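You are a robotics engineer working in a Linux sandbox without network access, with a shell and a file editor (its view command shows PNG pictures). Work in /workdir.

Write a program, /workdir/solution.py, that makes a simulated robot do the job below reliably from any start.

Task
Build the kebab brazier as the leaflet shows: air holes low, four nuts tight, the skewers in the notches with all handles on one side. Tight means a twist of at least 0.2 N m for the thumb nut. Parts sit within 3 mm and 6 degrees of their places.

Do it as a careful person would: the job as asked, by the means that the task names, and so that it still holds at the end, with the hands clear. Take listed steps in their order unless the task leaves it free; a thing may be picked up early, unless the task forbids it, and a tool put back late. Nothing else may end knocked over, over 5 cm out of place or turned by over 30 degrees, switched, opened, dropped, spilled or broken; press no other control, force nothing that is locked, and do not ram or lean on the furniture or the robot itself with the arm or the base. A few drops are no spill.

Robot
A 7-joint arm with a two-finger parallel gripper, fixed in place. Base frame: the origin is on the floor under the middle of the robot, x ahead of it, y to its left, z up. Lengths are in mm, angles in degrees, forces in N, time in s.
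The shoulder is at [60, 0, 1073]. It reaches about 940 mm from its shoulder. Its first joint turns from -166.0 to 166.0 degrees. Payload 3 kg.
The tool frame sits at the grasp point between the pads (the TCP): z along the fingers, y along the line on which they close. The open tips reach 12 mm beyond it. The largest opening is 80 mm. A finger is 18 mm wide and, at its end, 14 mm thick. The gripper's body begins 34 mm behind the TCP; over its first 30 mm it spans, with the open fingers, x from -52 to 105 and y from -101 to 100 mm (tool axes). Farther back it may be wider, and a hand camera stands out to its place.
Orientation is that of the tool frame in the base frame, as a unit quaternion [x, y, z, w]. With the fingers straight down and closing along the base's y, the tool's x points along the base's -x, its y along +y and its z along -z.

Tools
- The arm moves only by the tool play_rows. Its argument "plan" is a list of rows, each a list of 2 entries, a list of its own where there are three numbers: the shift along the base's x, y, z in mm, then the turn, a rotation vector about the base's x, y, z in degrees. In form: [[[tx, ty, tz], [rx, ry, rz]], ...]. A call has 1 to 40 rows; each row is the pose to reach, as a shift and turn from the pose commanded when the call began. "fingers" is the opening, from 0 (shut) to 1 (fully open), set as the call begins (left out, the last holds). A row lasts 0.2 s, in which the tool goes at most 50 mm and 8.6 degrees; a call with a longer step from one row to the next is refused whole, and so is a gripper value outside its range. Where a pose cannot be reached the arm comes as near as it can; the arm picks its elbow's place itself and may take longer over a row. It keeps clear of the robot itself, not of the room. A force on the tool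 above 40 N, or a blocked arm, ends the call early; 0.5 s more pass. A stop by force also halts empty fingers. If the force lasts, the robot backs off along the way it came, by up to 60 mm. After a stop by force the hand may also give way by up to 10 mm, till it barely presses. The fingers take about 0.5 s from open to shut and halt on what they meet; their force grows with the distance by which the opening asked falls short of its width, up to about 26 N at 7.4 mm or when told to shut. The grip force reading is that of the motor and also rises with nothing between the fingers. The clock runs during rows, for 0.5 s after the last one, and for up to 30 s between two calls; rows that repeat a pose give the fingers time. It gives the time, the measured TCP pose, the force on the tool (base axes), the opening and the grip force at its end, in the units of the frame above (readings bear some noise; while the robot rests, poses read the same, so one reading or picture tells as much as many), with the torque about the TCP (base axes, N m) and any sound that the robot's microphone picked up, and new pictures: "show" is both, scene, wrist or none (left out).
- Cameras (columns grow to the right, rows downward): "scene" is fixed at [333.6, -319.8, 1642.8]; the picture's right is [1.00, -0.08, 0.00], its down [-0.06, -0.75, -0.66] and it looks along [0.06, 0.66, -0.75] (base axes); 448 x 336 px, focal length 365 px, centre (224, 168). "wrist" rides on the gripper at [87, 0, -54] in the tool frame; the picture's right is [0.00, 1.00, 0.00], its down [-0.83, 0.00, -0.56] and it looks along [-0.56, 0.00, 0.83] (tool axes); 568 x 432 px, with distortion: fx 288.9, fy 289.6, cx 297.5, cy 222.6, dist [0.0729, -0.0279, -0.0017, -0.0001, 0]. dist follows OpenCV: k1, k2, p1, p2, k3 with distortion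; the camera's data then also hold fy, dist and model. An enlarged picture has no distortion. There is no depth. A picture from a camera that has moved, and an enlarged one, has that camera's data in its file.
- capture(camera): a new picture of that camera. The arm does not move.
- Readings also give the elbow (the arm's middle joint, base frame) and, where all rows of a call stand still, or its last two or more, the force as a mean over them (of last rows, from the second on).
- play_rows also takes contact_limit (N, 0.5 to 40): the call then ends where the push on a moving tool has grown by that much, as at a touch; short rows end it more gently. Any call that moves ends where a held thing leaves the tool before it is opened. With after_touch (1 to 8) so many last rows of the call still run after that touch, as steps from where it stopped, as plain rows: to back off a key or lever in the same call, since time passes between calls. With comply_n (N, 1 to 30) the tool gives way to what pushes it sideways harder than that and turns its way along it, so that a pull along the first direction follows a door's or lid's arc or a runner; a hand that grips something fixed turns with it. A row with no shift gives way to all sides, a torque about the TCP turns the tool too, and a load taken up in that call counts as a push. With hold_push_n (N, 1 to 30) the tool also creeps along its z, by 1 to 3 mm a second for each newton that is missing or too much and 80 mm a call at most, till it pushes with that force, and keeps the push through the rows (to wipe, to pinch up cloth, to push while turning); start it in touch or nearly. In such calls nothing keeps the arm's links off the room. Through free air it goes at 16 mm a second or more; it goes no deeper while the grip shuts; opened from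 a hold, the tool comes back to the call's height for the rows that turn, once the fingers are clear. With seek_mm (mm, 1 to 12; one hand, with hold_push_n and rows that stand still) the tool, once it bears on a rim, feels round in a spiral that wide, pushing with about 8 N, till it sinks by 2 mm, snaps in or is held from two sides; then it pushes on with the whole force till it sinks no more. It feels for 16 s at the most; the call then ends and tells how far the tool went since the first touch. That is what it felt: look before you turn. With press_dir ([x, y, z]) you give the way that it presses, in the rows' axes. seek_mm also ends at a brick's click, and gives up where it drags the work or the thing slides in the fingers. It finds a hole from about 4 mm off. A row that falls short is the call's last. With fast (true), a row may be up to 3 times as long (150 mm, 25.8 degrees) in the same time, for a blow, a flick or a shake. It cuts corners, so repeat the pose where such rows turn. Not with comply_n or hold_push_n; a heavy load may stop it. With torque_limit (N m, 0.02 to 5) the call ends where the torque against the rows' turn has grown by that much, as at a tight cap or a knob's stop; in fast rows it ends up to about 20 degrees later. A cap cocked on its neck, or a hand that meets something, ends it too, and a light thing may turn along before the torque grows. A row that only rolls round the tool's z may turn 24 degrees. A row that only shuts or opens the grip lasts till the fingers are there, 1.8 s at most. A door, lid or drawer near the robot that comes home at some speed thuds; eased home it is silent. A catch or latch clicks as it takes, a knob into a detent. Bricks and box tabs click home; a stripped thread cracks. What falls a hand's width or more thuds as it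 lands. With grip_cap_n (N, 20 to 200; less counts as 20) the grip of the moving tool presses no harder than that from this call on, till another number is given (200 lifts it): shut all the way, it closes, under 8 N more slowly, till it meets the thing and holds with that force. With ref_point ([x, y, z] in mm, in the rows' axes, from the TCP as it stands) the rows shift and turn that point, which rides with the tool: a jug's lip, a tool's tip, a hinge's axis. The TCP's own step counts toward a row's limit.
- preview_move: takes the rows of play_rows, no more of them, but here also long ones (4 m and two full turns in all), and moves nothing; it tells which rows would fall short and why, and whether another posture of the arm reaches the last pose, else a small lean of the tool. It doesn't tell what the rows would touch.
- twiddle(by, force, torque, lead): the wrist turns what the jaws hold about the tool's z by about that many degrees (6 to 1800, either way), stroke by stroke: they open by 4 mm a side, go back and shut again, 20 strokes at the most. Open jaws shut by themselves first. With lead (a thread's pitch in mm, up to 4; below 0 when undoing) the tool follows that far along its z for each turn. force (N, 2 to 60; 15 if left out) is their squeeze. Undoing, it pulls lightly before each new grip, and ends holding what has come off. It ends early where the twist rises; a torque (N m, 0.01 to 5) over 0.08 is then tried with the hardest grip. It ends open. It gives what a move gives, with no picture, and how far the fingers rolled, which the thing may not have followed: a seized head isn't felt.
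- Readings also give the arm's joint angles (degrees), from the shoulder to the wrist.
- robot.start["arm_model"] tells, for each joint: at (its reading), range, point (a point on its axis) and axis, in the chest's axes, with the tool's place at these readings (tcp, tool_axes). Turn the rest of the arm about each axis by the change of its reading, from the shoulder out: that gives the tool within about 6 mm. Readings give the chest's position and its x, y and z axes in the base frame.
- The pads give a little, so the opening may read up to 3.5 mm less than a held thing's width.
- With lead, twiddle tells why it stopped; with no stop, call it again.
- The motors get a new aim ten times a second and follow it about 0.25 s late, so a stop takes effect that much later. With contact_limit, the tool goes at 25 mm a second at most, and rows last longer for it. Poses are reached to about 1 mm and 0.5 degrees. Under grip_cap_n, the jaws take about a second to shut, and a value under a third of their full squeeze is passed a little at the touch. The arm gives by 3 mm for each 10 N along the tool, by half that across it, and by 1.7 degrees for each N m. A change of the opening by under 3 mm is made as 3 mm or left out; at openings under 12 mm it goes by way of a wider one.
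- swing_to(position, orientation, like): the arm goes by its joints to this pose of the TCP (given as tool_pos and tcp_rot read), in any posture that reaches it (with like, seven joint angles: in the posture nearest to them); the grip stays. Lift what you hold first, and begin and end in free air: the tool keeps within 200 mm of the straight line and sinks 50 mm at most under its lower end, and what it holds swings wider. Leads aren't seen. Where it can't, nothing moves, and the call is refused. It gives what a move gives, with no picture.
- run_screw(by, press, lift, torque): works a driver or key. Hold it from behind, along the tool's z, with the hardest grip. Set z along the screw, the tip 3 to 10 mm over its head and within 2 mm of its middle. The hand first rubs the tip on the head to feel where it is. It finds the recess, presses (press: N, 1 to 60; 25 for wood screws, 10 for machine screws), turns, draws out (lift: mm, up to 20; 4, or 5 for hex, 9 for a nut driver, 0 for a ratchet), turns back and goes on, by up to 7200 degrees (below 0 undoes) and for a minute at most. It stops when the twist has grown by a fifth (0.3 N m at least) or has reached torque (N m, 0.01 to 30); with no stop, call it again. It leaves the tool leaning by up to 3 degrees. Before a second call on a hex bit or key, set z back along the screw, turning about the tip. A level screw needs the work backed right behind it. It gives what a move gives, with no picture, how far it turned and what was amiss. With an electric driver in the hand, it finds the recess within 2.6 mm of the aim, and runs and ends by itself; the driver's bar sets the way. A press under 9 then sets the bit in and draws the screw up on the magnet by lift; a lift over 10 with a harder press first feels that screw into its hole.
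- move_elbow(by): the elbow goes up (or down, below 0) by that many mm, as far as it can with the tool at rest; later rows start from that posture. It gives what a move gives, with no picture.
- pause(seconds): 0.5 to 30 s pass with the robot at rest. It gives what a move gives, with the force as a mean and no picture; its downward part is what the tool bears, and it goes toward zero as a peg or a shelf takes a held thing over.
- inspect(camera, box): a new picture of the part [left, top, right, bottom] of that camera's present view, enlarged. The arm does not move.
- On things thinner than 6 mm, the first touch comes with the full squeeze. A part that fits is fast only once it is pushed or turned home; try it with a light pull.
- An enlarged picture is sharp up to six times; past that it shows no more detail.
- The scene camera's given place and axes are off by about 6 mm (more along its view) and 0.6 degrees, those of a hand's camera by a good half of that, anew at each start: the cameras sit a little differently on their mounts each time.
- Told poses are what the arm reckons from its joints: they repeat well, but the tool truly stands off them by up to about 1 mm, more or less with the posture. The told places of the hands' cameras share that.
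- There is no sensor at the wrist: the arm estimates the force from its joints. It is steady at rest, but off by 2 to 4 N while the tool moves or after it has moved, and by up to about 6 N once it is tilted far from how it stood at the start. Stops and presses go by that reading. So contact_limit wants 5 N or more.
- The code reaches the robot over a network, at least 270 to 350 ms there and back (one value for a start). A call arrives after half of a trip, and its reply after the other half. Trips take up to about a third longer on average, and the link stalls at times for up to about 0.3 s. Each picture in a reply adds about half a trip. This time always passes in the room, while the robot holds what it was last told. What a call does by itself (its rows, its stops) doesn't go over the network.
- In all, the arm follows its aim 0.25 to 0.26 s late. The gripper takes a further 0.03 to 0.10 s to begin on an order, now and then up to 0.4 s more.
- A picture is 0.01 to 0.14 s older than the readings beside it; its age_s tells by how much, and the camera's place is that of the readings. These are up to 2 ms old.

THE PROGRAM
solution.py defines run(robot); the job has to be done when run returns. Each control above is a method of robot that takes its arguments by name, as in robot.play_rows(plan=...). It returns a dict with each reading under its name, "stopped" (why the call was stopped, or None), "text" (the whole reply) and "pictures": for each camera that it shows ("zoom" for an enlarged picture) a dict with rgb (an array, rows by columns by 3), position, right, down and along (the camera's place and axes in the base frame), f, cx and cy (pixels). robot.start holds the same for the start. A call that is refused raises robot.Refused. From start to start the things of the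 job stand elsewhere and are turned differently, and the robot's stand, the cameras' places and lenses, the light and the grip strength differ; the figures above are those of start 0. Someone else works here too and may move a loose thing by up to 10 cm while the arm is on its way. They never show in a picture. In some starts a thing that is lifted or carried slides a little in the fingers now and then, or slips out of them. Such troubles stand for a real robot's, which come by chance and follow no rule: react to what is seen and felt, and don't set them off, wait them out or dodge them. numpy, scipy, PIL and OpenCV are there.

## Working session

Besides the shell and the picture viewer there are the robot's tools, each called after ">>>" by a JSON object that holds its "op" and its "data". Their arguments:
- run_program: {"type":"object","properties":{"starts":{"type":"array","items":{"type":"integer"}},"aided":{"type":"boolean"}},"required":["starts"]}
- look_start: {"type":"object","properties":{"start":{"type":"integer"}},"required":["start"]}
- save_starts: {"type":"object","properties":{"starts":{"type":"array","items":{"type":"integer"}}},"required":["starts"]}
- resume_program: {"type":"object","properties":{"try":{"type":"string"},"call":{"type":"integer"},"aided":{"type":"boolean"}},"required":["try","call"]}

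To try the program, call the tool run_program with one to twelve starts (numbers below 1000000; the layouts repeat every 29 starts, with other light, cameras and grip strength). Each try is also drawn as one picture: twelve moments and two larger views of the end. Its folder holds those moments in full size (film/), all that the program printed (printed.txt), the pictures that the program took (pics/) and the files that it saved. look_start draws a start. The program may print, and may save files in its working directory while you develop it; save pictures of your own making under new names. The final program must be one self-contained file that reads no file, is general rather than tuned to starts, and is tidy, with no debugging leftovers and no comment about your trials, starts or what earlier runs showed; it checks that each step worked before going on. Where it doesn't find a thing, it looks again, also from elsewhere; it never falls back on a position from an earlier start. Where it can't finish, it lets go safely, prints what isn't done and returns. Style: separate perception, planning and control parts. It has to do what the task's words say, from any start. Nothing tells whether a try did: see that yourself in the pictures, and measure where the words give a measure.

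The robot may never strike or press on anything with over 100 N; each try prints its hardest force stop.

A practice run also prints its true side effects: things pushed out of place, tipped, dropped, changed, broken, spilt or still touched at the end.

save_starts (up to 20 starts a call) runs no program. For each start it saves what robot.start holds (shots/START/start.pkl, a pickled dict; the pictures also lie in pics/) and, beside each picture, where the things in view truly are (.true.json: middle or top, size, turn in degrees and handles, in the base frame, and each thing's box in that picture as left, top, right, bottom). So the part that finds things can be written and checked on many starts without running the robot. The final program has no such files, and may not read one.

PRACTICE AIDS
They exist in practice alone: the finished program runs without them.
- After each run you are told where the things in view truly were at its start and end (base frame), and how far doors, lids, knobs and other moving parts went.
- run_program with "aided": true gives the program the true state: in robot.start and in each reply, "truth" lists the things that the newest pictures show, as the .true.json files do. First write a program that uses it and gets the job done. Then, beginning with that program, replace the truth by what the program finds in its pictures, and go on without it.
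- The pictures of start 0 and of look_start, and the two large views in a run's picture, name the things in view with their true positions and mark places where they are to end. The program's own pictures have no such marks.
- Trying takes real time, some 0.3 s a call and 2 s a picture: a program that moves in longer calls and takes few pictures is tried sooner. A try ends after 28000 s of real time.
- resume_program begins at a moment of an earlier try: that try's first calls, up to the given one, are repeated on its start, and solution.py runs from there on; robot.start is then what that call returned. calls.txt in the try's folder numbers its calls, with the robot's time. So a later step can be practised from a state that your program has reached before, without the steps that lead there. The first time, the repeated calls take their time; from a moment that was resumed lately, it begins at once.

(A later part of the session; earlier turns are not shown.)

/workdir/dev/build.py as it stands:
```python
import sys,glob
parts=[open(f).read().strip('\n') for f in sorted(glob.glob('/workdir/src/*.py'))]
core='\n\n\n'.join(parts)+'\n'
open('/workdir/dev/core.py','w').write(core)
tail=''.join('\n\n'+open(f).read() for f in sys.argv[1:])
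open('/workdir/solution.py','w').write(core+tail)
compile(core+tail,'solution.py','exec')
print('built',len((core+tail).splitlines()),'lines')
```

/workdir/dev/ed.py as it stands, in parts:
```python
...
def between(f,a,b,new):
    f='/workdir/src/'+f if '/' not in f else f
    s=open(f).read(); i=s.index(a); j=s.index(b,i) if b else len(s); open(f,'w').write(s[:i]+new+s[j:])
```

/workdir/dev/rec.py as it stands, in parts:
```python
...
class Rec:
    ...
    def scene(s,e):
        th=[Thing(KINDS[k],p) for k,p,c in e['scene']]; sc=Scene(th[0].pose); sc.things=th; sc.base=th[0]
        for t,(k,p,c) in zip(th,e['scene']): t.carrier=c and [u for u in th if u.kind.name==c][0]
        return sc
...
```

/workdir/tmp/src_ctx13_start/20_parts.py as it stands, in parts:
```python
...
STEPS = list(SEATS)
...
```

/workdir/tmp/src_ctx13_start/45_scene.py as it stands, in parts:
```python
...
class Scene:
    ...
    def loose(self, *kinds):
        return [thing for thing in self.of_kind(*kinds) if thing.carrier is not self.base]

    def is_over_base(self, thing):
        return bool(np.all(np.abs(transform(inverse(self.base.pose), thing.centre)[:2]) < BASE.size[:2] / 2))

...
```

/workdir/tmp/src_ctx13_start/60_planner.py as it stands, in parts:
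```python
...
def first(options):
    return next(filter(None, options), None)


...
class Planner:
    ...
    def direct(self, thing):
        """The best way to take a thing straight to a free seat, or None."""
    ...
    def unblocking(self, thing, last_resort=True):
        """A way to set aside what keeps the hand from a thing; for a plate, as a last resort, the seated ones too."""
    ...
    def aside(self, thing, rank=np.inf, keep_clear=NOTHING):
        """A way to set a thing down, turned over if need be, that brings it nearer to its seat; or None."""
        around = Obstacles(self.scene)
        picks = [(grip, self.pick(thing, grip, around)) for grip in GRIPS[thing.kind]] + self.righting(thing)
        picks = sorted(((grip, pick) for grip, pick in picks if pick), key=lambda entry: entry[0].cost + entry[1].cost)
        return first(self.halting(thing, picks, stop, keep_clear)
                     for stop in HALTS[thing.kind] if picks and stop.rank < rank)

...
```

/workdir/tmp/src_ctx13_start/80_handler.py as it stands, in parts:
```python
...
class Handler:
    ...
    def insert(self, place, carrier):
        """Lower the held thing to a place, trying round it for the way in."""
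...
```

```bash
cd /workdir && cat src/90_builder.py src/80_handler.py; cat tmp/u1.py tmp/u2.py
```

```text
# ----------------------------------------------------------------------------
# The job
# ----------------------------------------------------------------------------

class Builder:
    """Works through the leaflet's steps, and looks into whatever goes wrong."""

    PATIENCE = 16
    REPEATS = 6
    MOST_MOVES = 45

    def __init__(self, robot):
        self.arm = Arm(robot)
        self.eye = Eye(robot, self.arm)
        self.surveyor = Surveyor(robot, self.arm, self.eye)
        self.scene = self.surveyor.survey()
        self.planner = Planner(self.arm.kinematics, self.scene)
        self.handler = Handler(self.arm, self.eye, self.planner)

    def look_from(self, tools):
        views = []
        for tool in tools:
            tool = max(tool, self.planner.aloft(tool), key=lambda each: each[2, 3])
            with suppress(NoWay):
                self.handler.travel(tool)
                if self.arm.opening < Arm.FULL_OPENING - 2:
                    self.arm.set_opening(Arm.FULL_OPENING)
                views.append(self.eye.look())
        return views

    def look_round(self, place):
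        azimuth = self.arm.kinematics.azimuth(place)
        centre = np.r_[place[:2], self.scene.table] - max(self.arm.kinematics.radius(place) - 720, 0) * heading(azimuth)
        return self.look_from(downward(centre + (0, 0, 240) + 20 * heading(azimuth + yaw), azimuth + yaw, 14)
                              for yaw in (345, 270, 180, 95))

    def look_into(self, suspect):
        """Find a thing anew: where it was, else anywhere on the table."""
        review(self.scene, self.look_round(suspect.centre), suspect)
        if self.scene.lost:
            centre = self.scene.base.pose[:3, 3]
            views = self.look_from(self.surveyor.station_poses(MAIN_STATIONS + SPARE_STATIONS, centre))
            for thing in seek_lost(self.scene, views, centre, 750):
                review(self.scene, self.look_round(thing.centre), thing)

    def clear_hand(self):
        if self.handler.held is not None:
            self.scene.doubt(self.handler.held)
            self.handler.put_down()
        self.handler.rise()

    def advance(self, last):
        """Make one move toward the end of a step, or of an earlier one that has come undone."""
        self.clear_hand()
        while self.scene.doubtful:
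            self.look_into(self.scene.doubtful[0])
            del self.scene.doubtful[0]
        step = self.planner.first_open(last)
        if step is not None:
            plan = self.planner.next_move(step)
            if plan is None:
                raise Setback(f"no {step.name} can be taken", *self.scene.loose(step), *self.scene.lost)
            self.handler.carry_out(plan)

    def do_step(self, step):
        reasons = []
        for _ in range(self.MOST_MOVES):
            if not self.scene.doubtful and self.planner.first_open(step) is None:
                return
            try:
                self.advance(step)
            except Setback as setback:
                self.scene.doubt(*setback.suspects)
                reasons.append(str(setback))
                if len(reasons) > self.PATIENCE or reasons.count(reasons[-1]) > self.REPEATS:
                    raise
        raise Setback(f"the {step.name}s take too many moves")

    def check_work(self):
        """Look at the finished brazier from all sides; tells whether its top is still as it was put."""
        views = self.look_round(self.scene.base.centre)
        follow_carrier(self.scene, self.scene.base, views)
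        for thing in self.scene.of_kind(NUT, SKEWER):
            fit = track_standing(self.scene, thing, views, 5)
            if fit.support < Handler.SEEN:
                self.scene.doubt(thing)
            elif thing.kind is SKEWER and distance(fit.pose, thing.pose) > TOLERANCE:
                thing.pose, thing.carrier = fit.pose, None
        return not self.scene.doubtful and not self.scene.loose(SKEWER)

    def build(self):
        for _ in range(3):
            for step in STEPS:
                self.do_step(step)
            if self.check_work():
                return
        raise Setback("the finished brazier does not look right")

    def withdraw(self):
        """Set down what is held and take the hand away from the work."""
        with suppress(Setback):
            self.clear_hand()
        with suppress(Setback):
            if self.handler.held is not None:
                self.handler.let_go()
            self.handler.rise()

    def undone(self):
        counts = {f"{kind.name}(s) not in place": len(self.scene.vacant(kind)) for kind in STEPS}
        counts["nut(s) not tight"] = len(self.planner.slack_nuts())
        return [f"{count} {fault}" for fault, count in counts.items() if count]


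def run(robot):
    try:
        builder = Builder(robot)
    except Setback as setback:
        print(f"Nothing is built: {setback}.")
        return
    try:
        builder.build()
    except Setback as setback:
        builder.withdraw()
        print(f"Not done: {setback}.", *builder.undone(), sep="\n")
# ----------------------------------------------------------------------------
# Control: taking things and setting them down
# ----------------------------------------------------------------------------

class Handler:
    """Carries out plans, and keeps the scene up to date as it does."""

    HOVER = ROD_TOP + 9
    LOW_HOVER = 25.0
    SEEN = 0.35
    SEEN_AGAIN = {GRATE: 0.8, RAIL: 0.8, SKEWER: 0.6}
    SEATED = 4.5
    HANGING = 3.2
    ASTRAY = 2.5
    OFFSETS = [(0, 0), (0, 0), (0, 1.6), (0, -1.6), (2, 0), (-2, 0)]
    SLOT_OFFSETS = [(0, across) for across in (0, 0, 1.4, -1.4, 2.8, -2.8, 4.2, -4.2)]
    TWISTS = (0.3, 0.3, 0.3, 0.3, 0.25, 0.22)

    def __init__(self, arm, eye, planner):
        self.arm = arm
        self.eye = eye
        self.planner = planner
        self.scene = planner.scene
        self.held = None
        self.in_hand = np.eye(4)

    @property
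    def load(self):
        return NOTHING if self.held is None else self.held.kind.solid.at(self.in_hand)

    def check_hold(self):
        if self.held is not None:
            self.held.pose = self.arm.pose @ self.in_hand
            if self.arm.opening < 1.0:
                thing, self.held = self.held, None
                thing.fallen = True
                raise Setback(f"the {thing.kind.name} slipped out", thing)

    def slide(self, tool, speed=120.0, **options):
        self.arm.slide(tool, speed, **options)
        self.check_hold()

    def rise(self):
        if self.planner.aloft(self.arm.aim, self.load)[2, 3] > self.arm.aim[2, 3] + 1:
            if self.held is None and not is_under(self.arm.aim, backed(self.arm.aim, APPROACH)):
                self.slide(backed(self.arm.aim, APPROACH), 60)
            self.slide(self.planner.aloft(self.arm.aim, self.load))

    def travel(self, tool):
        for stop in self.planner.route(self.arm.joints, tool, self.load, self.arm.opening):
            self.arm.swing(stop)
            self.check_hold()
            if self.arm.stopped:
                raise Setback("the arm was stopped on its way")

    def carry(self, tool):
        """Take the held thing to a pose: low over the table, or else by the arm's joints."""
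        way = self.planner.low_way(self.arm.joints, tool, self.load, self.arm.opening)
        if way is not None:
            self.slide(shift(z=way[0][2, 3] - self.arm.aim[2, 3]) @ self.arm.aim)
            self.arm.trace(way[1:] + way[-1:])
            self.check_hold()
        if way is None or self.arm.stopped or np.abs(self.arm.joints - self.arm.kinematics.solve(tool)).max() > 35:
            self.rise()
            self.travel(self.planner.aloft(tool, self.load))
        self.slide(tool)

    def sight(self, thing, search, before=None):
        """Update a thing's pose from a new picture; gives how well it shows. It should show about as well as before."""
        view = self.eye.look()
        if thing.carrier is self.scene.rack:
            self.watch_carrier(thing.carrier, view)
        fit = track_standing(self.scene, thing, [view], search)
        if fit.support < self.SEEN or fit.count < 15:
            raise Setback(f"the {thing.kind.name} is not where it was", thing)
        self.scene.move(thing, fit.pose)
        if before is not None and thing.kind in self.SEEN_AGAIN and (
                fit.support < before * self.SEEN_AGAIN[thing.kind] or end_support(self.scene, thing, view) < self.SEEN):
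            raise Setback(f"the {thing.kind.name} seems to have been moved", thing)
        return fit.support

    def reach(self, plan):
        """Bring the open fingers round a thing; gives the pose that they are to have there."""
        thing, grip = plan.thing, plan.grip
        on_thing = inverse(thing.pose) @ plan.pick.tool
        self.travel(self.planner.aloft(backed(plan.pick.tool, APPROACH), thing.kind.solid.at(inverse(grip.tool))))
        support = self.sight(thing, 7)
        self.slide(backed(thing.pose @ on_thing, APPROACH), opening=plan.pick.opening)
        self.sight(thing, 3, None if thing.failed_grips else support)
        tool = plan.pick.tool if plan.action is TIGHTEN else thing.pose @ on_thing
        self.slide(backed(tool, APPROACH - 10))
        self.slide(backed(tool, -grip.sink), 40, contact_limit=8)
        if distance(self.arm.pose, tool) > 4:
            raise Setback(f"the hand did not get round the {thing.kind.name}", thing)
        if self.arm.stopped and not grip.sink:
            self.slide(backed(self.arm.aim, 1.5))
        return tool

    def grasp(self, plan):
        tool, width = self.reach(plan), plan.grip.width
        if plan.grip.sink:
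            self.arm.pinch()
        else:
            self.arm.set_opening(0)
        if not max(0.6 * width - 0.5, width - 6) < self.arm.opening < width + 2.5:
            self.slide(backed(self.arm.aim, plan.grip.sink))
            self.arm.set_opening(plan.pick.opening)
            raise Setback(f"the fingers did not close on the {plan.thing.kind.name}", plan.thing)
        miss = transform(inverse(self.arm.pose), tool[:3, 3])
        self.in_hand = shift(miss[0], 0, miss[2]) @ inverse(plan.grip.tool)

    def lift(self, thing):
        self.scene.things.remove(thing)
        self.held, thing.carrier, thing.stand = thing, None, thing.pose
        self.slide(shift(z=22) @ self.arm.aim, 40)

    def view_load(self):
        kind, corners = self.held.kind, np.vstack(self.load.corners())
        if kind in (GRATE, RAIL) or self.arm.opening > 40:
            return self.eye.look()
        shown = corners[corners[:, 0] > -15] if kind in PLATES else corners
        return self.eye.look_closely(transform(self.arm.pose, shown))

    def watch_load(self):
        """Take note of how the held thing lies between the pads; gives by how many degrees it has swung."""
        if self.held.kind is SKEWER:
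            return 0.0
        fit = track_held(self.scene, self.held, self.view_load(), self.arm.pose)
        if fit.support < 0.55 or fit.count < 15:
            return 0.0
        before, self.in_hand = self.in_hand, inverse(self.arm.pose) @ fit.pose
        self.check_hold()
        return rotation_between(before, self.in_hand)[1]

    def watch_carrier(self, carrier, view):
        """Where the base or the rack seems to stand from here."""
        track, sure = (track_base, 0.75) if carrier is self.scene.base else (track_holder, 0.6)
        fit = track(self.scene, carrier, [view], carrier.pose, self.load.at(self.arm.pose))
        if fit.tried > 60 and fit.support < 0.2:
            raise Setback(f"the {carrier.kind.name} is not where it was", carrier)
        if fit.count < 40 or fit.support < sure:
            return carrier.pose
        if distance(fit.pose, carrier.pose) > 1.8 or angle(fit.pose, carrier.pose) > 0.6:
            self.scene.move(carrier, fit.pose)
        return fit.pose

    def hoisted(self, tool, level):
        """The pose straight over or under another in which the load's lowest point is at a level."""
        return shift(z=level - lowest(self.load.at(tool))) @ tool

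    def hover(self, place, offset, level):
        """Hold the thing over a place, moved along and across it; gives the tool's pose down there."""
        tool = place @ inverse(self.in_hand)
        tool = pose(offset[0] * np.cross(UP, place[:3, 1]) + offset[1] * place[:3, 1]) @ tool
        self.slide(self.hoisted(tool, level))
        return tool

    def lower(self, tool, push):
        """Go down till the held thing meets something; gives how far over the goal that was."""
        self.slide(shift(z=-2.5) @ tool, 30, contact_limit=push)
        return self.arm.pose[2, 3] - tool[2, 3]

    def enter(self, tool):
        """Start a plate into its posts; tells whether it went. An end that catches swings it without being felt."""
        inside = shift(z=WALL - 7) @ tool
        if self.lower(inside, 6) > 0 and self.lower(inside, 11) > 2:
            return False
        return not has_swung(self.held, self.view_load(), self.arm.pose)

    def urge(self, tool, reach):
        """Go on from a touch short of a seat, feeling about on a rod's tip; tells whether the thing got there."""
        for _ in range(3):
            start = self.arm.pose[2, 3]
            if self.held.kind in (POST, RAIL, NUT) and self.held.pose[2, 3] > self.scene.table + ROD_SHOULDER - 4:
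                self.arm.feel(3)
                self.check_hold()
            else:
                self.lower(tool, 11)
            if self.arm.pose[2, 3] - tool[2, 3] < reach or self.arm.pose[2, 3] > start - 2:
                break
        return self.arm.pose[2, 3] - tool[2, 3] < reach

    def insert(self, place, carrier):
        """Lower the held thing to a place, trying round it for the way in."""
        kind, seating, along = self.held.kind, carrier is self.scene.base, 0.0
        reach = self.SEATED + (5.5 if kind in PLATES or seating and kind is NUT else 0)
        level = self.scene.table + self.HOVER if carrier else lowest(kind.solid.at(place)) + self.LOW_HOVER
        offsets = self.OFFSETS if seating else self.SLOT_OFFSETS if carrier else [(0, 0)]
        for attempt, offset in enumerate(np.array(offsets)):
            tool = self.hover(place, offset + (along, 0), level)
            swing = self.watch_load()
            if attempt and seating and kind in PLATES and abs(swing) > 2.5:
                along = -np.sign(swing * tool[:3, 1] @ place[:3, 1])
            tool = self.hover(place, offset + (along, 0), level)
            if not (seating and kind in PLATES) or self.enter(tool):
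                if self.lower(tool, 6) < reach or seating and self.urge(tool, reach):
                    return
            self.slide(self.hoisted(self.arm.aim, level))
        raise Setback(f"the {kind.name} does not go in", *filter(None, [carrier]))

    def deliver(self, hold, carrier):
        thing, place = self.held, hold.frame
        self.carry(self.planner.aloft(hold.tool, self.load) if carrier else shift(z=self.LOW_HOVER) @ hold.tool)
        if carrier is not None:
            on_carrier, view = inverse(carrier.pose) @ place, self.eye.look()
            place = self.watch_carrier(carrier, view) @ on_carrier
            if thing.kind in PLATES and carrier is self.scene.base:
                place = track_slots(self.scene, place, view, self.load.at(self.arm.pose))
        self.insert(place, carrier)
        self.release(hold.opening)
        thing.pose = pose(thing.pose[:3, 3], place[:3, :3]) if thing.kind is NUT else place
        thing.carrier = carrier

    def release(self, opening):
        self.scene.things.append(self.held)
        self.held = None
        self.arm.set_opening(opening)

    def let_go(self):
        """Set the held thing down on whatever lies under it."""
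        self.lower(self.hoisted(self.arm.aim, self.scene.table), 8)
        self.release(self.arm.opening + 12)

    def put_down(self):
        """Be rid of the held thing: where it came from, else wherever there is room."""
        self.rise()
        self.watch_load()
        for hold, carrier in islice(self.planner.refuges(self.held, inverse(self.in_hand)), 3):
            try:
                self.deliver(hold, carrier)
                return
            except Setback as setback:
                self.scene.doubt(*setback.suspects)
                if self.held is None:
                    raise
        self.let_go()

    def inspect(self, thing):
        """Check that a thing has stayed where it was let go of. If one on a rod has not, the base has moved."""
        search = 6 if thing.kind is SKEWER or thing.carrier is self.scene.rack else 4
        fit = track_standing(self.scene, thing, [self.eye.look()], search)
        if fit.support < self.SEEN:
            raise Setback(f"the {thing.kind.name} did not stay in place", thing)
        if thing.carrier is not self.scene.base:
            thing.pose = fit.pose
        elif distance(fit.pose, thing.pose) > self.ASTRAY:
            self.scene.doubt(thing if thing.kind in (GRATE, SKEWER) else self.scene.base)

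    def press_home(self, rail):
        """Press a rail down toward each end, which may hang on its rod's shoulder; tells whether both are down."""
        over, gaps = shift(z=22) @ self.arm.aim, []
        self.slide(over)
        self.arm.set_opening(0)
        for x in both(1.5 * NOTCH_PITCH):
            ready = pose(x * rail.pose[:3, 0]) @ over
            tool = shift(z=rail.pose[2, 3] + RAIL.size[2] - lowest(finger_solid(0).at(ready))) @ ready
            self.slide(ready)
            if self.lower(tool, 8) > self.HANGING:
                self.arm.feel(3)
            gaps.append(self.arm.pose[2, 3] - tool[2, 3])
            self.slide(ready)
        return max(gaps) < self.HANGING

    def transfer(self, plan):
        thing = plan.thing
        self.grasp(plan)
        self.lift(thing)
        self.deliver(plan.place, plan.outcome.carrier)
        if plan.action is SEAT and thing.kind is RAIL and not self.press_home(thing):
            thing.carrier = None
            raise Setback("a rail does not lie flat")
        self.rise()
        if plan.action is TURN:
            thing.pose = plan.outcome.pose
            self.scene.doubt(thing)
        else:
            thing.fallen = False
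            self.inspect(thing)

    def tow(self, plan):
        self.grasp(plan)
        start = self.arm.pose
        self.slide(pose((plan.place.tool - plan.pick.tool)[:3, 3]) @ self.arm.aim, 20, contact_limit=20)
        self.scene.move(self.scene.rack, pose((self.arm.pose - start)[:3, 3] * (1, 1, 0)) @ self.scene.rack.pose)
        self.scene.doubt(self.scene.rack)
        self.arm.set_opening(plan.place.opening)
        self.rise()

    def drag(self, plan):
        self.reach(plan)
        self.arm.rub((plan.place.tool - plan.pick.tool)[:3, 3])
        plan.thing.pose, plan.thing.fallen = plan.outcome.pose, True
        self.scene.doubt(plan.thing)
        self.rise()

    def tighten(self, plan):
        """Screw a nut down till the twist rises; last with less twist, in case the jaws slip before that."""
        nut = plan.thing
        self.reach(plan)
        seat = min((self.scene.base.pose @ each for each in SEATS[NUT]), key=lambda each: distance(each, nut.pose))
        lowest_grip, idle = (seat @ plan.grip.tool)[2, 3] + 1, False
        for index, twist in enumerate(self.TWISTS):
            self.arm.twiddle(by=1800, lead=1, torque=twist)
            nut.tight = "torque" in (self.arm.stopped or "")
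            idle = index > 0 and self.arm.pose[2, 3] > lowest_grip + NUT_TRAVEL - 2
            if nut.tight or idle:
                break
            on_axis = (*plan.pick.tool[:2, 3], max(self.arm.pose[2, 3], lowest_grip))
            self.slide(downward(on_axis, yaw_of(self.arm.pose)), 40)
        self.rise()
        if idle and not nut.tight:
            nut.carrier = None
            raise Setback("a nut does not catch on its thread")
        nut.pose = seat
        if not nut.tight:
            raise Setback("a nut does not come tight", nut)
        self.inspect(nut)

    def carry_out(self, plan):
        try:
            {TOW: self.tow, DRAG: self.drag, TIGHTEN: self.tighten}.get(plan.action, self.transfer)(plan)
        except Setback:
            plan.thing.failed_grips.append(plan.grip)
            raise
import sys,time; sys.path.insert(0,'/workdir/dev')
from rec import *
def pitch(t): return round(np.degrees(np.arctan2(t[2,0],-t[2,2])))
def show(p,Bi): return p and '%s %s %s->%s t%d w%d x%d z%d p%d r%d o%d c%d'%(p.action,p.thing.kind.name,transform(Bi,p.thing.centre).round(),transform(Bi,p.outcome.centre).round(),tilt_of(p.outcome.pose),p.grip.width,p.grip.tool[0,3],p.grip.tool[2,3],pitch(p.pick.tool),roll_of(p.pick.tool),p.pick.opening,p.cost)
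for a in sys.argv[1:]:
    run,n,k=a.split(':'); pl=load_state(run,int(n)); kind=KINDS[k.replace('_',' ')]; sc=pl.scene; Bi=inverse((sc.rack if kind in PLATES else sc.base).pose)
    print(a,[(t.kind.name[:5],*transform(Bi,t.centre).round().astype(int).tolist(),round(tilt_of(t.pose))) for t in sc.loose(*(PLATES if kind in PLATES else [kind]))])
    for _ in range(12):
        if not pl.first_open(kind): break
        t=time.time(); p=pl.next_move(pl.first_open(kind)); print('   %.1fs'%(time.time()-t),show(p,Bi),flush=True)
        if p is None: break
        if p.action is TIGHTEN: p.thing.tight=True; continue
        if p.action is TOW: sc.move(sc.rack,pose((p.place.tool-p.pick.tool)[:3,3])@sc.rack.pose); continue
        sc.things.remove(p.thing); sc.things.append(p.outcome)
        if p.outcome.kind is NUT: p.outcome.tight=True
import sys,time; sys.path.insert(0,'/workdir/dev')
from rec import *
exec(open('/workdir/tmp/u1.py').read().split('for a in sys.argv')[0])
pl=load_state('043_start118',259); sc=pl.scene; Bi=inverse(sc.base.pose); t=sc.loose(SHORT_PLATE)[0]
print('yaw',yaw_of(Bi@t.pose))
for _ in range(2):
    p=pl.next_move(pl.first_open(SHORT_PLATE)); sc.things.remove(p.thing); sc.things.append(p.outcome); print(show(p,Bi))
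ar=Obstacles(sc); print('picks',[(round(pitch(h.tool)),round(g.tool[0,3])) for g in GRIPS[SHORT_PLATE] for h in [pl.pick(t,g,ar)] if h])
w=[x for x in sc.riders(sc.base) if x.kind is LONG_PLATE]
print(show(pl.aside(t),Bi),'|',show(pl.supposing(w).aside(t),Bi))
f=pl.supposing(w).aside(t); print([show(pl.aside(w[0],keep_clear=r),Bi) for r in (NOTHING,swept(f,f.pick),swept(f,f.pick,f.place))],swept(f,f.pick).gap(w[0].skin.T))
```

```bash
cd /workdir && cat src/70_arm.py src/75_survey.py src/55_grips.py; cat dev/tail_log.py dev/dig.sh
```

```text
# ----------------------------------------------------------------------------
# Control: the arm and the gripper
# ----------------------------------------------------------------------------

class Arm:
    """Moves to absolute poses and keeps the latest readings."""

    FULL_OPENING = 80.0
    ROW_TIME = 0.2
    MOST_ROWS = 40
    LONGEST_ROW, WIDEST_ROW = 48.0, 8.2

    def __init__(self, robot):
        self.robot = robot
        self.kinematics = Kinematics(robot.start)
        self.read(robot.start)
        self.aim = self.pose.copy()

    def read(self, reply):
        self.pose = pose(reply["tool_pos"], Rotation.from_quat(reply["tcp_rot"]).as_matrix())
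        self.joints = np.array(reply["joint angles"], float)
        self.opening = reply["opening"]
        self.stopped = reply.get("stopped")

    def order(self, control, aim, **arguments):
        try:
            self.read(control(**arguments))
        except self.robot.Refused as refusal:
            raise Setback(f"the robot refused a move: {refusal}") from refusal
        self.aim = self.pose.copy() if self.stopped or aim is None else aim.copy()

    def swing(self, tool):
        """Go by the joints to a pose; row by row along the same way if the robot finds none."""
        joints = self.kinematics.solve(tool)
        try:
            self.order(self.robot.swing_to, tool, position=tool[:3, 3].tolist(), like=joints.tolist(),
                       orientation=Rotation.from_matrix(tool[:3, :3]).as_quat().tolist())
        except Setback:
            self.trace(self.kinematics.way(self.joints, joints, 2.5)[1:] + [tool])
        if not self.stopped:
            self.order(self.robot.pause, tool, seconds=0.5)

    def play(self, poses, opening=None, **options):
        if opening is not None:
            options["fingers"] = float(np.clip(opening / self.FULL_OPENING, 0, 1))
        plan = [[(row[:3, 3] - self.aim[:3, 3]).tolist(), rotation_between(self.aim, row).tolist()] for row in poses]
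        self.order(self.robot.play_rows, poses[-1], plan=plan, **options)

    def trace(self, poses):
        """Go through some poses, with rows put in between those that lie too far apart."""
        rows = []
        for before, after in zip([self.aim] + poses, poses):
            count = 1 + int(max(distance(before, after) / self.LONGEST_ROW, angle(before, after) / self.WIDEST_ROW))
            rows += [blend(before, after, (index + 1) / count) for index in range(count)]
        for start in range(0, len(rows), self.MOST_ROWS):
            self.play(rows[start:start + self.MOST_ROWS])
            if self.stopped:
                break

    def slide(self, tool, speed=120.0, **options):
        """Go straight to a pose, easing in and out."""
        rows = max(distance(self.aim, tool) / (speed * self.ROW_TIME), angle(self.aim, tool) / 5.0, 1.0)
        rows = min(int(np.ceil(rows)), self.MOST_ROWS - 1)
        shares = 0.5 - 0.5 * np.cos(np.pi * np.arange(1, rows + 1) / rows)
        self.play([blend(self.aim, tool, share) for share in shares] + [tool], **options)

    def set_opening(self, width):
        """A stop by force halts the fingers too, so they are told again."""
        for _ in range(3):
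            self.play([self.aim] * 4, opening=width)
            if not self.stopped:
                break

    def feel(self, width):
        """Bear down on a rim and feel round for the way in."""
        self.play([self.aim] * 3, hold_push_n=8, seek_mm=width, press_dir=[0, 0, -1])
        self.aim = self.pose.copy()

    def pinch(self):
        """Shut the fingers with their tips pressed on what lies under them."""
        for opening, rows in ((None, 3), (0, 7)):
            self.play([self.aim] * rows, opening, hold_push_n=6, press_dir=[0, 0, -1])
            self.aim = self.pose.copy()

    def rub(self, way):
        """Go a level way with the fingertips pressed on what lies under them."""
        shares = spaced(0, 1, max(8 / np.linalg.norm(way), 1 / (self.MOST_ROWS - 5)))
        self.play([pose(share * way) @ self.aim for share in (0, 0, *shares, 1)], hold_push_n=6, press_dir=[0, 0, -1])
        self.aim = self.pose.copy()

    def twiddle(self, **arguments):
        self.order(self.robot.twiddle, None, **arguments)


class Eye:
    """The camera on the hand."""

    def __init__(self, robot, arm):
        self.robot = robot
        self.arm = arm
        self.lens = View(robot.start["pictures"]["wrist"])
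        self.mount = inverse(arm.pose) @ self.lens.told
        self.correction = np.eye(4)
        self.balance = np.ones(3)

    def shoot(self, part=None):
        """A picture, or an enlarged part of it, placed by the tool's own reading."""
        if part is None:
            picture = self.robot.capture(camera="wrist")["pictures"]["wrist"]
        else:
            picture = self.robot.inspect(camera="wrist", box=part)["pictures"]["zoom"]
        return Shot(dict(picture, position=(self.arm.pose @ self.mount)[:3, 3]), self.arm.pose, self.arm.opening)

    def view(self, shot):
        return View(shot.picture, self.correction, self.balance, finger_solid(shot.opening).at(shot.tool))

    def look(self):
        return self.view(self.shoot())

    def look_closely(self, points, margin=40):
        """A view that is enlarged round some points."""
        whole = self.lens.size
        pixels = self.lens.pixels(transform(inverse(self.arm.pose @ self.mount @ self.correction), points))
        pixels = np.clip(pixels, margin, whole - margin)
        share = np.max((np.ptp(pixels, axis=0) + 2 * margin) / whole)
        if share > 0.85:
            return self.look()
        corner = np.clip((pixels.min(0) + pixels.max(0) - whole * share) / 2, 0, whole * (1 - share))
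        return self.view(self.shoot(np.r_[corner, corner + whole * share].astype(int).tolist()))
# ----------------------------------------------------------------------------
# Control: the first look over the table
# ----------------------------------------------------------------------------

Station = namedtuple("Station", "aside radius yaw pitch")
FIRST_STATIONS = [[Station(aside, 600, 180, 17) for aside in group]
                  for group in ((20, 0, -20), (-45, 45), (70, -70), (-95, 95))]
MAIN_STATIONS = [Station(-46, 610, 180, 17), Station(-20, 480, 180, 25), Station(20, 480, 180, 25),
                 Station(44, 600, 180, 17), Station(24, 720, 335, 22), Station(-24, 720, 335, 22)]
SPARE_STATIONS = [Station(-55, 720, 300, 22), Station(-55, 460, 180, 25), Station(0, 440, 180, 28),
                  Station(55, 460, 180, 25), Station(50, 720, 300, 22), Station(0, 720, 335, 22)]


class Surveyor:
    """Looks the table over, calibrates the hand's camera and builds the scene."""

    HEIGHT = 330.0

    def __init__(self, robot, arm, eye):
        self.robot = robot
        self.arm = arm
        self.eye = eye
        self.kinematics = arm.kinematics

    def visit(self, tools):
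        shots = []
        for tool in tools:
            if self.kinematics.solve(tool) is not None:
                self.arm.swing(tool)
                shots.append(self.eye.shoot())
        return shots

    def station_poses(self, stations, centre):
        middle = self.kinematics.azimuth(centre)
        foot = np.r_[self.kinematics.shoulder[:2], centre[2] + self.HEIGHT]
        return [downward(foot + radius * heading(middle + aside), middle + aside + yaw, pitch)
                for aside, radius, yaw, pitch in stations]

    def seek_base(self):
        centre = work_centre(self.robot.start["pictures"]["scene"])
        if centre is None:
            centre = np.r_[self.arm.pose[:2, 3], np.mean(TABLE_HEIGHTS)]
        shots, under_shoulder = [], np.r_[centre[:2], self.kinematics.shoulder[2] - self.HEIGHT]
        for stations in FIRST_STATIONS:
            shots += self.visit(self.station_poses(stations, under_shoulder))
            self.eye.balance = table_balance([shot.picture for shot in shots], centre)
            pads = pad_view(shots, self.eye.balance)
            self.eye.correction = inverse(pads.told) @ pads.pose
            base = find_base([self.eye.view(shot) for shot in shots], centre)
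            if base is not None:
                return shots, base
        raise Setback("the base is nowhere to be seen")

    def survey(self):
        if self.arm.opening < Arm.FULL_OPENING - 2:
            self.arm.set_opening(Arm.FULL_OPENING)
        shots, base = self.seek_base()
        centre = base[:3, 3]
        azimuth = self.kinematics.azimuth(centre)
        shots += self.visit(self.station_poses(MAIN_STATIONS, centre))
        shots += self.visit([downward(centre + (0, 0, 255) + 20 * heading(azimuth + yaw), azimuth + yaw, 14)
                             for yaw in (345, 270, 180, 95)])
        self.eye.balance = table_balance([shot.picture for shot in shots], centre)
        views = [self.eye.view(shot) for shot in shots]
        self.eye.correction, base = calibrate(views, pad_view(shots, self.eye.balance), shots[0], base)
        scene = Scene(max(BASE.twins(base), key=lambda twin: twin[:3, 1] @ heading(azimuth)))
        scene.take_stock(views)
        if scene.missing():
            shots = self.visit(self.station_poses(SPARE_STATIONS, centre))
            views += [self.eye.view(shot) for shot in shots]
            scene.take_stock(views)
        if scene.missing():
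            scene.take_stock(views, 0.6)
        if RACK in scene.missing():
            raise Setback("the rack of plates is nowhere to be seen")
        scene.ground = find_ground(views, scene)
        scene.lost = [Thing(kind, scene.base.pose) for kind in scene.missing() if kind in STEPS
                      for _ in range(STOCK[kind] - len(scene.of_kind(kind)))]
        return scene
# ----------------------------------------------------------------------------
# Planning: the ways to take each thing, and the ways to set it down short of its seat
# ----------------------------------------------------------------------------

Grip = namedtuple("Grip", "tool width cost exact sink")
PITCHES = (0, 6, -6, 13, -13, 21, -21, 32, 45)
FINE_PITCHES = (*PITCHES, 17, -17, 26, -26, 38)
TURNING_PITCHES = (0, 10, -10, 20, -20, -26, 30, -35, 38, 45, -45)


def grips(width, spots, pitches=PITCHES, rolls=(0,), yaws=(0,), exact=True):
    """Grips in a thing's own frame: at each spot (x, height of the fingertips, cost) with each lean of the tool.

    Only an exact grip serves to put the thing in its seat; the others serve to set it aside.
    """
    found = []
    for (x, tips, cost), pitch, roll, yaw in product(spots, pitches, rolls, yaws):
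        tool = downward((x, 0, 0), yaw, pitch, roll)
        rise = tips - transform(tool, box(both(9), [0], [12]))[:, 2].min()
        found.append(Grip(shift(z=rise) @ tool, width, cost + abs(pitch) / 5 + abs(roll) / 2, exact, 0.0))
    return found


def turning_grips(lying, width, spots, sink=0.0, yaws=(0, 180)):
    """Grips on a thing that lies otherwise than it should; the hand goes on by sink if it touches nothing."""
    return [grip._replace(tool=inverse(lying) @ grip.tool, cost=10 + grip.cost / 2, sink=sink)
            for grip in grips(width, spots, TURNING_PITCHES, yaws=yaws, exact=False)]


def plate_grips(kind, spots, high):
    """By the faces at the top edge, just barely where another leans on it, or by its long edges where it lies flat."""
    flat, overturned, along = kind.resting(turn(x=90)), kind.resting(turn(x=180)), (0, 25, -25)
    return (grips(3, spots, PITCHES[:7]) + grips(3, [spots[0], high], (32, -32, 45, -45), exact=False)
            + grips(3, [(0, 52.5, 20), (0, 55, 30)], [0], exact=False)
            + turning_grips(flat, 60, [(x, -4, abs(x) / 4) for x in along])
            + turning_grips(flat, 60, [(x, 0.7, 8 + abs(x) / 4) for x in along], sink=2.5)
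            + turning_grips(overturned, 3, [(0, 44, 0)]))


GRIPS = {POST: grips(22, [(0, 42, 0), (0, 45, 4)], FINE_PITCHES)
         + grips(22, [(0, 48, 12)], FINE_PITCHES, exact=False)
         + grips(31, [(0, 42, 14), (0, 46, 18)], FINE_PITCHES, yaws=(22, -22, 45), exact=False)
         + turning_grips(POST.resting(turn(y=90)), 22, [(14, 3, 0), (0, 3, 4), (20, 8, 6), (-18, 6, 12)])
         + turning_grips(POST.resting(turn(y=90)), 62, [(0, 3, 30)], yaws=both(90))
         + turning_grips(POST.resting(turn(y=180)), 22, [(0, 42, 0)]),
         LONG_PLATE: plate_grips(LONG_PLATE, [(27, 42, 0), (36, 42, 3)], (0, 42, 3)),
         SHORT_PLATE: plate_grips(SHORT_PLATE, [(0, 44, 0)], (24, 44, 3)),
         GRATE: grips(8, [(0, 35, 0)]) + grips(8, [(0, 41, 8)], exact=False),
         RAIL: grips(6, [(0, 8.5, 0)]) + grips(6, [(19, 9, 12), (-19, 9, 12)], exact=False)
         + turning_grips(shift(0, 3, 11) @ turn(x=90), 6, [(0, 16, 0)]),
         NUT: grips(26, [(0, 14, 0)], [0]) + grips(26, [(0, 14, 0)], FINE_PITCHES[1:], exact=False)
         + turning_grips(NUT.resting(turn(y=90)), 26, [(6, 4, 0), (6, 8, 4)])
         + turning_grips(NUT.resting(turn(y=90)), 26, [(0, 4, 30)], yaws=both(90))
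         + turning_grips(NUT.resting(turn(y=180)), 26, [(0, 1.5, 0), (0, 5, 8)]),
         SKEWER: grips(16, [(-70, -6, 0), (-90, -6, 5), (-105, -6, 10)], PITCHES, (0, 10, -10, 20, -20), (0, 180))
         + grips(5, [(5, -6, 10), (-35, -5, 13), (45, -6, 13), (5, -4.5, 14), (45, -3.2, 20)], PITCHES, (0,), (0, 180))}
RIGHTING_GRIPS = grips(3, [(x, 30, 10 + abs(x) / 4) for x in range(-42, 43, 6)], (0, 13, -13), exact=False)
TOW_GRIPS = grips(3, [(0, 26, 0)], [0]) + grips(3, [(0, 38, 2), (30, 38, 8)], PITCHES[:5])

Halt = namedtuple("Halt", "rank site release rest")
TABLE, SLOT, WALLS = "table", "slot of the rack", "top of the walls"


def halt(kind, rank, release, rest=None, site=TABLE):
    """Let go in one attitude, a thing comes to rest in another; rank is how many more halts it may need."""
    return Halt(rank, site, kind.resting(release), kind.resting(release if rest is None else rest))


HALTS = {POST: [halt(POST, 0, turn()), halt(POST, 1, turn(y=90))],
         GRATE: [halt(GRATE, 0, turn())],
         RAIL: [halt(RAIL, 0, turn()), halt(RAIL, 0, turn(x=50), turn(), WALLS), halt(RAIL, 1, turn(x=90))],
         NUT: [halt(NUT, 0, turn()), halt(NUT, 0, turn(y=15), turn()),
               *[halt(NUT, 1, turn(y=tilt), turn(y=73)) for tilt in (73, 90, 108)], halt(NUT, 2, turn(y=180))],
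         SKEWER: [halt(SKEWER, 0, SKEWER.stances[0])],
         **{kind: [halt(kind, 0, turn(), site=SLOT), halt(kind, 1, turn(y=90), site=SLOT), halt(kind, 2, turn(x=90))]
            for kind in PLATES}}
import pickle, time, traceback, sys
LOG=open('out.txt','w'); REC=dict(shots=[],events=[]); G={}
np.set_printoptions(suppress=True,precision=1,linewidth=220)
def P(*a): print('%4.0f'%G.get('clock',0),*a,file=LOG,flush=True)
NAMES={'post':'corner post','rail':'notched rail','grate':'coal grate','skewer':'short skewer','long plate':'long plate','short plate':'short plate','nut':'thumb nut'}
def terr(kind,frame):
    T=[t for t in G.get('truth') or [] if t['name']==NAMES.get(kind.name)]
    if not T: return ''
    c=transform(frame,kind.middle); t=min(T,key=lambda t:np.linalg.norm(c-t['centre']))
    return 'ERR %s yaw %.1f tilt %.0f/%s'%(c-t['centre'],wrap(yaw_of(frame)-t['yaw']-(90 if kind is SKEWER else 0),360/kind.folds),tilt_of(frame),t.get('tilt'))
def six(a,b):
    d=inverse(a)@b; return np.r_[d[:3,3],rotation_between(np.eye(4),d)]
class Spy:
    def __init__(s,r): s.r=r; s.start=r.start; s.Refused=r.Refused; s.n=0
    def __getattr__(s,name):
        f=getattr(s.r,name)
        def call(**k):
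            s.n+=1; rep=f(**k); G['clock']=rep.get('clock',G.get('clock',0)); G['n']=s.n; G['rep']=rep
            if name in('capture','inspect'): G['truth']=rep.get('truth')
            if name=='twiddle': P('  twiddle',k,'rolled',rep.get('fingers rolled'),'z %.1f'%(rep['tool_pos'][2]-740),rep['stopped'])
            elif rep.get('stopped') and 'contact_limit' not in k: P('  STOP',name,rep['stopped'],np.array(rep['tool_pos']))
            if 'thud' in rep['text'] or 'crack' in rep['text']: P('  SOUND',[l for l in rep['text'].split('\n') if 'thud' in l or 'crack' in l])
            return rep
        return call
def wrapm(cls,name,before=None,after=None):
    f=getattr(cls,name) if isinstance(cls,type) else globals()[name]
    def g(*a,**k):
        if before: before(*a,**k)
        r=f(*a,**k)
        if after: after(r,*a,**k)
        return r
    if isinstance(cls,type): setattr(cls,name,g)
    else: globals()[name]=g
def snap(sc): return [(t.kind.name,t.pose.copy(),t.carrier and t.carrier.kind.name) for t in sc.things]
def ev(what,thing,fit,sc=None,**k): REC['events'].append(dict(what=what,shot=len(REC['shots'])-1,kind=thing.kind.name,guess=thing.pose.copy(),fit=tuple(fit),scene=sc and snap(sc),**k))
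def pitch(t): return round(np.degrees(np.arctan2(t[2,0],-t[2,2])))
def pd(p): return 'w%d x%d p%d r%d>p%d r%d t%d'%(p.grip.width,p.grip.tool[0,3],pitch(p.pick.tool),roll_of(p.pick.tool),pitch(p.place.tool),roll_of(p.place.tool),tilt_of(p.place.frame))
def state(sc,eye):
    T=sc.things+sc.lost
    return dict(things=snap(sc),lost=[(t.kind.name,t.pose,None) for t in sc.lost],extra=[dict(fallen=t.fallen,tight=t.tight,home=t.home) for t in T],ground=sc.ground,table=sc.table,corr=eye.correction,bal=eye.balance,mount=eye.mount)
def on_shot(r,eye,*a):
    G['eye']=eye; REC['shots'].append(dict(n=G['n'],pic={k:v for k,v in r.picture.items() if k!='rgb'},tool=r.tool,opening=r.opening,truth=G.get('truth')))
def on_plan(h,p):
    pickle.dump(state(h.scene,h.eye),open('state%d.pkl'%G['n'],'wb'))
    Bi=inverse(h.scene.base.pose); G['Bi']=Bi
    P('PLAN #%d'%G['n'],p.action,p.thing.kind.name,transform(Bi,p.thing.pose[:3,3]).round(),'->',transform(Bi,p.place.frame[:3,3]).round(),pd(p),'cost %.0f'%p.cost,'open',p.pick.opening,p.place.opening)
def on_look(b,t):
    st=state(b.scene,b.eye); st['suspect']=(t.kind.name,t.pose,t.fallen,b.scene.things.index(t) if t in b.scene.things else None); pickle.dump(st,open('state%d.pkl'%G['n'],'wb'))
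def on_review(sc,views,t):
    REC.setdefault('reviews',[]).append(dict(shots=[s['n'] for s in REC['shots'][-len(views):]],scene=snap(sc),lost=[(x.kind.name,x.pose) for x in sc.lost],suspect=(t.kind.name,t.pose.copy(),sc.things.index(t) if t in sc.things else None),ground=sc.ground)); G['quiet']=True; P('REVIEW #%d'%G['n'],t.kind.name)
def on_settle(r,sc,t,frame,views):
    G['truth']=[x for s in REC['shots'][-len(views):] for x in s['truth'] or []]
    P('  FOUND',t.kind.name,transform(inverse(sc.base.pose),t.centre).round(),'tilt %.0f'%tilt_of(t.pose),t.carrier and t.carrier.kind.name,terr(t.kind,t.pose))
wrapm(Eye,'shoot',after=on_shot)
wrapm(Handler,'carry_out',before=on_plan)
wrapm(None,'track_standing',after=lambda r,sc,t,v,s,held=None:(ev('standing',t,r,sc,held=held and (held.frames,held.halves)),P('  chk' if G.get('quiet') else '  see #%d'%G['n'],t.kind.name,'%d/%d'%r[1:],six(t.pose,r.pose)[[0,1,3,5]],terr(t.kind,r.pose))))
for _n in('track_base','track_holder'): wrapm(None,_n,after=lambda r,sc,c,v,g,held=NOTHING,asides=():(ev('base',c,r,sc,held=(held.frames,held.halves)),P('  '+c.kind.name,'#%d'%G['n'],'%d/%d'%r[1:],six(c.pose,r.pose)[[0,1,5]])))
wrapm(None,'review',before=on_review,after=lambda r,sc,v,t:(G.update(quiet=False),sc.lost and P('  LOST',[x.kind.name for x in sc.lost],[(x['centre'],x.get('tilt')) for s in REC['shots'][-len(v):][:1] for x in s['truth'] or [] if x['name']==NAMES[sc.lost[0].kind.name]])))
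wrapm(None,'settle',after=on_settle)
wrapm(None,'seek_fallen',after=lambda r,sc,k,*a:P('  seek',k.name,'%d/%d'%r[1:]))
wrapm(Builder,'look_into',before=on_look)
wrapm(None,'track_held',after=lambda r,sc,t,v,tool,*a:(ev('held',t,r),P('  held #%d'%G['n'],'%d/%d'%r[1:],six(tool,r.pose@inverse(t.pose)@tool),terr(t.kind,r.pose))))
wrapm(Handler,'inspect',before=lambda h,t:P('  inspect',terr(t.kind,t.pose)))
wrapm(Handler,'lower',after=lambda r,h,tool,push:P('  lower',push,'gap %.1f'%r,'F',np.array(G['rep']['wrist_force']),'o',h.arm.opening,(h.arm.stopped or '')[:30]))
wrapm(Arm,'feel',after=lambda r,a,w:P('  feel',G['rep'].get('the tool went since the first touch'),(a.stopped or '')[17:70]))
wrapm(Handler,'grasp',after=lambda r,h,p:P('  grasped',h.arm.opening))
_adv=Builder.advance
def _advance(b,step):
    try: _adv(b,step)
    except Setback as s:
        P('SETBACK #%d'%G['n'],s,[transform(inverse(b.scene.base.pose),t.centre).round() for t in s.suspects[:2]]); raise
Builder.advance=_advance
wrapm(Handler,'put_down',before=lambda h:P('PUTDOWN #%d'%G['n'],h.held.kind.name))
wrapm(Handler,'let_go',before=lambda h:P('LETGO #%d'%G['n'],h.held.kind.name))
wrapm(None,'has_swung',after=lambda r,*a:r and P('  swung'))
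def final_report(sc,T):
    Bi=inverse(sc.base.pose); out=[]
    for kind in STEPS:
        for t in T or []:
            if t['name']==NAMES[kind.name]:
                c=transform(Bi,t['centre']); e=min((c-transform(s,kind.middle) for s in SEATS[kind]),key=np.linalg.norm); out.append('%s %.1f t%s'%(kind.name[:5],np.linalg.norm(e),t.get('tilt')))
    P('FINAL',out)
plain_run=run
def run(robot):
    t0=time.process_time()
    try: plain_run(Spy(robot))
    except Exception: P(traceback.format_exc()); raise
    finally:
        P('END cpu %.0f'%(time.process_time()-t0))
        if 'eye' in G: REC.update(corr=G['eye'].correction,bal=G['eye'].balance)
        REC['start']={k:v for k,v in robot.start.items()}; pickle.dump(REC,open('rec.pkl','wb'))
#!/bin/bash
# digest of a run's logs
for d in /workdir/runs/$1_start*; do echo "== ${d##*/} $(tail -1 $d/out.txt) $(head -c 200 $d/printed.txt 2>/dev/null | tr '\n' ' ')"; grep "Not done\|SETBACK\|FOUND\|LOST\|STOP\|PUTDOWN\|LETGO\|swung\|Error\|PLAN.* \(turn\|tow\)" $d/out.txt | grep -v "sank and bears\|left the tool" | cut -c1-130; done
python3 /workdir/dev/final.py $(ls /workdir/runs | grep ^$1)
```

```bash
cd /workdir && python3 dev/build.py && time python3 tmp/u1.py 043_start118:259:short_plate; time python3 tmp/u2.py
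```

```text
built 2791 lines
043_start118:259:short_plate [('short', 265, -68, 20, 90)]
   2.9s park grate [  38. -131.   26.]->[-261. -198.   14.] t0 w8 x0 z47 p0 r0 o28 c0
   2.0s turn long plate [ 325. -133.   48.]->[ 0.  0. 35.] t0 w3 x27 z54 p0 r0 o23 c0
   0.1s seat long plate [ 0.  0. 35.]->[ 325. -133.   48.] t0 w3 x27 z54 p0 r0 o23 c0
   1.9s turn long plate [328. -23.  48.]->[ 0.  0. 35.] t0 w3 x27 z54 p0 r0 o23 c0
   0.1s seat long plate [ 0.  0. 35.]->[328. -23.  48.] t0 w3 x27 z54 p0 r0 o23 c0
   2.0s turn long plate [ 325. -133.   48.]->[ 0.  0. 35.] t0 w3 x27 z54 p0 r0 o23 c0
   0.1s seat long plate [ 0.  0. 35.]->[ 325. -133.   48.] t0 w3 x27 z54 p0 r0 o23 c0
   1.9s turn long plate [328. -23.  48.]->[ 0.  0. 35.] t0 w3 x27 z54 p0 r0 o23 c0
   0.1s seat long plate [ 0.  0. 35.]->[328. -23.  48.] t0 w3 x27 z54 p0 r0 o23 c0
   1.9s turn long plate [ 325. -133.   48.]->[ 0.  0. 35.] t0 w3 x27 z54 p0 r0 o23 c0
   0.1s seat long plate [ 0.  0. 35.]->[ 325. -133.   48.] t0 w3 x27 z54 p0 r0 o23 c0
   1.9s turn long plate [328. -23.  48.]->[ 0.  0. 35.] t0 w3 x27 z54 p0 r0 o23 c0
yaw 162.58642282342404
park grate [-287.  -61.   26.]->[-585. -135.   14.] t0 w8 x0 z47 p0 r0 o28 c0
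turn long plate [  0. -55.  48.]->[-328.   70.   35.] t0 w3 x27 z54 p0 r0 o23 c0
picks []
None | turn short plate [-61.   8.  20.]->[-248.   30.   53.] t90 w60 x-25 z30 p-25 r0 o80 c54
['turn long plate [ 0. 55. 48.]->[-327.   28.   35.] t0 w3 x27 z54 p0 r0 o23 c0', 'turn long plate [ 0. 55. 48.]->[-327.   28.   35.] t0 w3 x27 z54 p0 r0 o23 c0', 'turn long plate [ 0. 55. 48.]->[-423.   25.   35.] t0 w3 x27 z54 p0 r0 o23 c0'] -8.416900254944949
real	0m15.758s
user	0m15.640s
sys	0m0.244s

real	0m7.254s
user	0m7.309s
sys	0m0.148s
```

```bash
cd /workdir && python3 - <<'E'
import sys; sys.path.insert(0,'dev')
from ed import *
between('60_planner.py','''        inside = [thing for thing in self.scene.loose(*STEPS) if self.scene.is_over_base(thing)]''','''    def unblocking(''','''        def taking(thing):
            return thing.kind is step and self.direct(thing) or self.aside(thing)

        inside = [thing for thing in self.scene.loose(*STEPS) if self.scene.is_over_base(thing)]
        return (first(map(taking, inside)) or first(map(self.unblocking, inside))
                or first(taking(thing) for thing in self.scene.loose(step) if thing.fallen and thing not in inside))

''')
E
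sed -n 232,250p src/60_planner.py; python3 dev/build.py && time python3 tmp/u1.py 043_start118:259:short_plate; awk 'length>120{print FILENAME": "FNR": "length}' src/*.py
```

```text
    def tidying(self, step):
        """A way to take up what has fallen: a thing of this step, or any that lies on the work."""
        def taking(thing):
            return thing.kind is step and self.direct(thing) or self.aside(thing)

        inside = [thing for thing in self.scene.loose(*STEPS) if self.scene.is_over_base(thing)]
        return (first(map(taking, inside)) or first(map(self.unblocking, inside))
                or first(taking(thing) for thing in self.scene.loose(step) if thing.fallen and thing not in inside))

    def unblocking(self, thing, last_resort=True):
        """A way to set aside what keeps the hand from a thing; for a plate, as a last resort, the seated ones too."""
        near = [other for other in self.scene.of_kind(*STEPS)
                if other is not thing and other.solid.gap(thing.skin.T) < 110]
        loose = [other for other in near if other.carrier is not self.scene.base]
        choices = [[other] for other in loose] + [loose] * (len(loose) > 1)
        if last_resort and thing.kind in PLATES:
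            walls = [other for other in near if other not in loose and other.kind in PLATES]
            choices += [loose + [wall] for wall in walls] + [loose + walls] * (len(walls) > 1)
built 2793 lines
043_start118:259:short_plate [('short', 265, -68, 20, 90)]
   2.9s park grate [  38. -131.   26.]->[-261. -198.   14.] t0 w8 x0 z47 p0 r0 o28 c0
   2.0s turn long plate [ 325. -133.   48.]->[ 0.  0. 35.] t0 w3 x27 z54 p0 r0 o23 c0
   1.3s turn long plate [328. -23.  48.]->[-96. -42.  35.] t0 w3 x27 z54 p0 r0 o23 c0
   2.8s turn short plate [265. -68.  20.]->[ 671. -271.    1.] t90 w60 x-25 z30 p1 r0 o80 c99
   0.0s seat long plate [ 0.  0. 35.]->[ 325. -133.   48.] t0 w3 x27 z54 p0 r0 o23 c0
   0.0s seat long plate [-96. -42.  35.]->[328. -23.  48.] t0 w3 x27 z54 p0 r0 o23 c0
   0.9s turn short plate [ 671. -271.    1.]->[ 79. -42.  53.] t90 w60 x0 z30 p-10 r0 o80 c56
   0.4s turn short plate [ 79. -42.  53.]->[ 20. -42.  35.] t0 w3 x24 z58 p45 r0 o23 c12
   0.0s seat short plate [ 20. -42.  35.]->[211. -75.  48.] t0 w3 x0 z56 p0 r0 o23 c0
src/45_scene.py: 174: 121
src/60_planner.py: 365: 125
real	0m10.906s
user	0m10.822s
sys	0m0.288s
```

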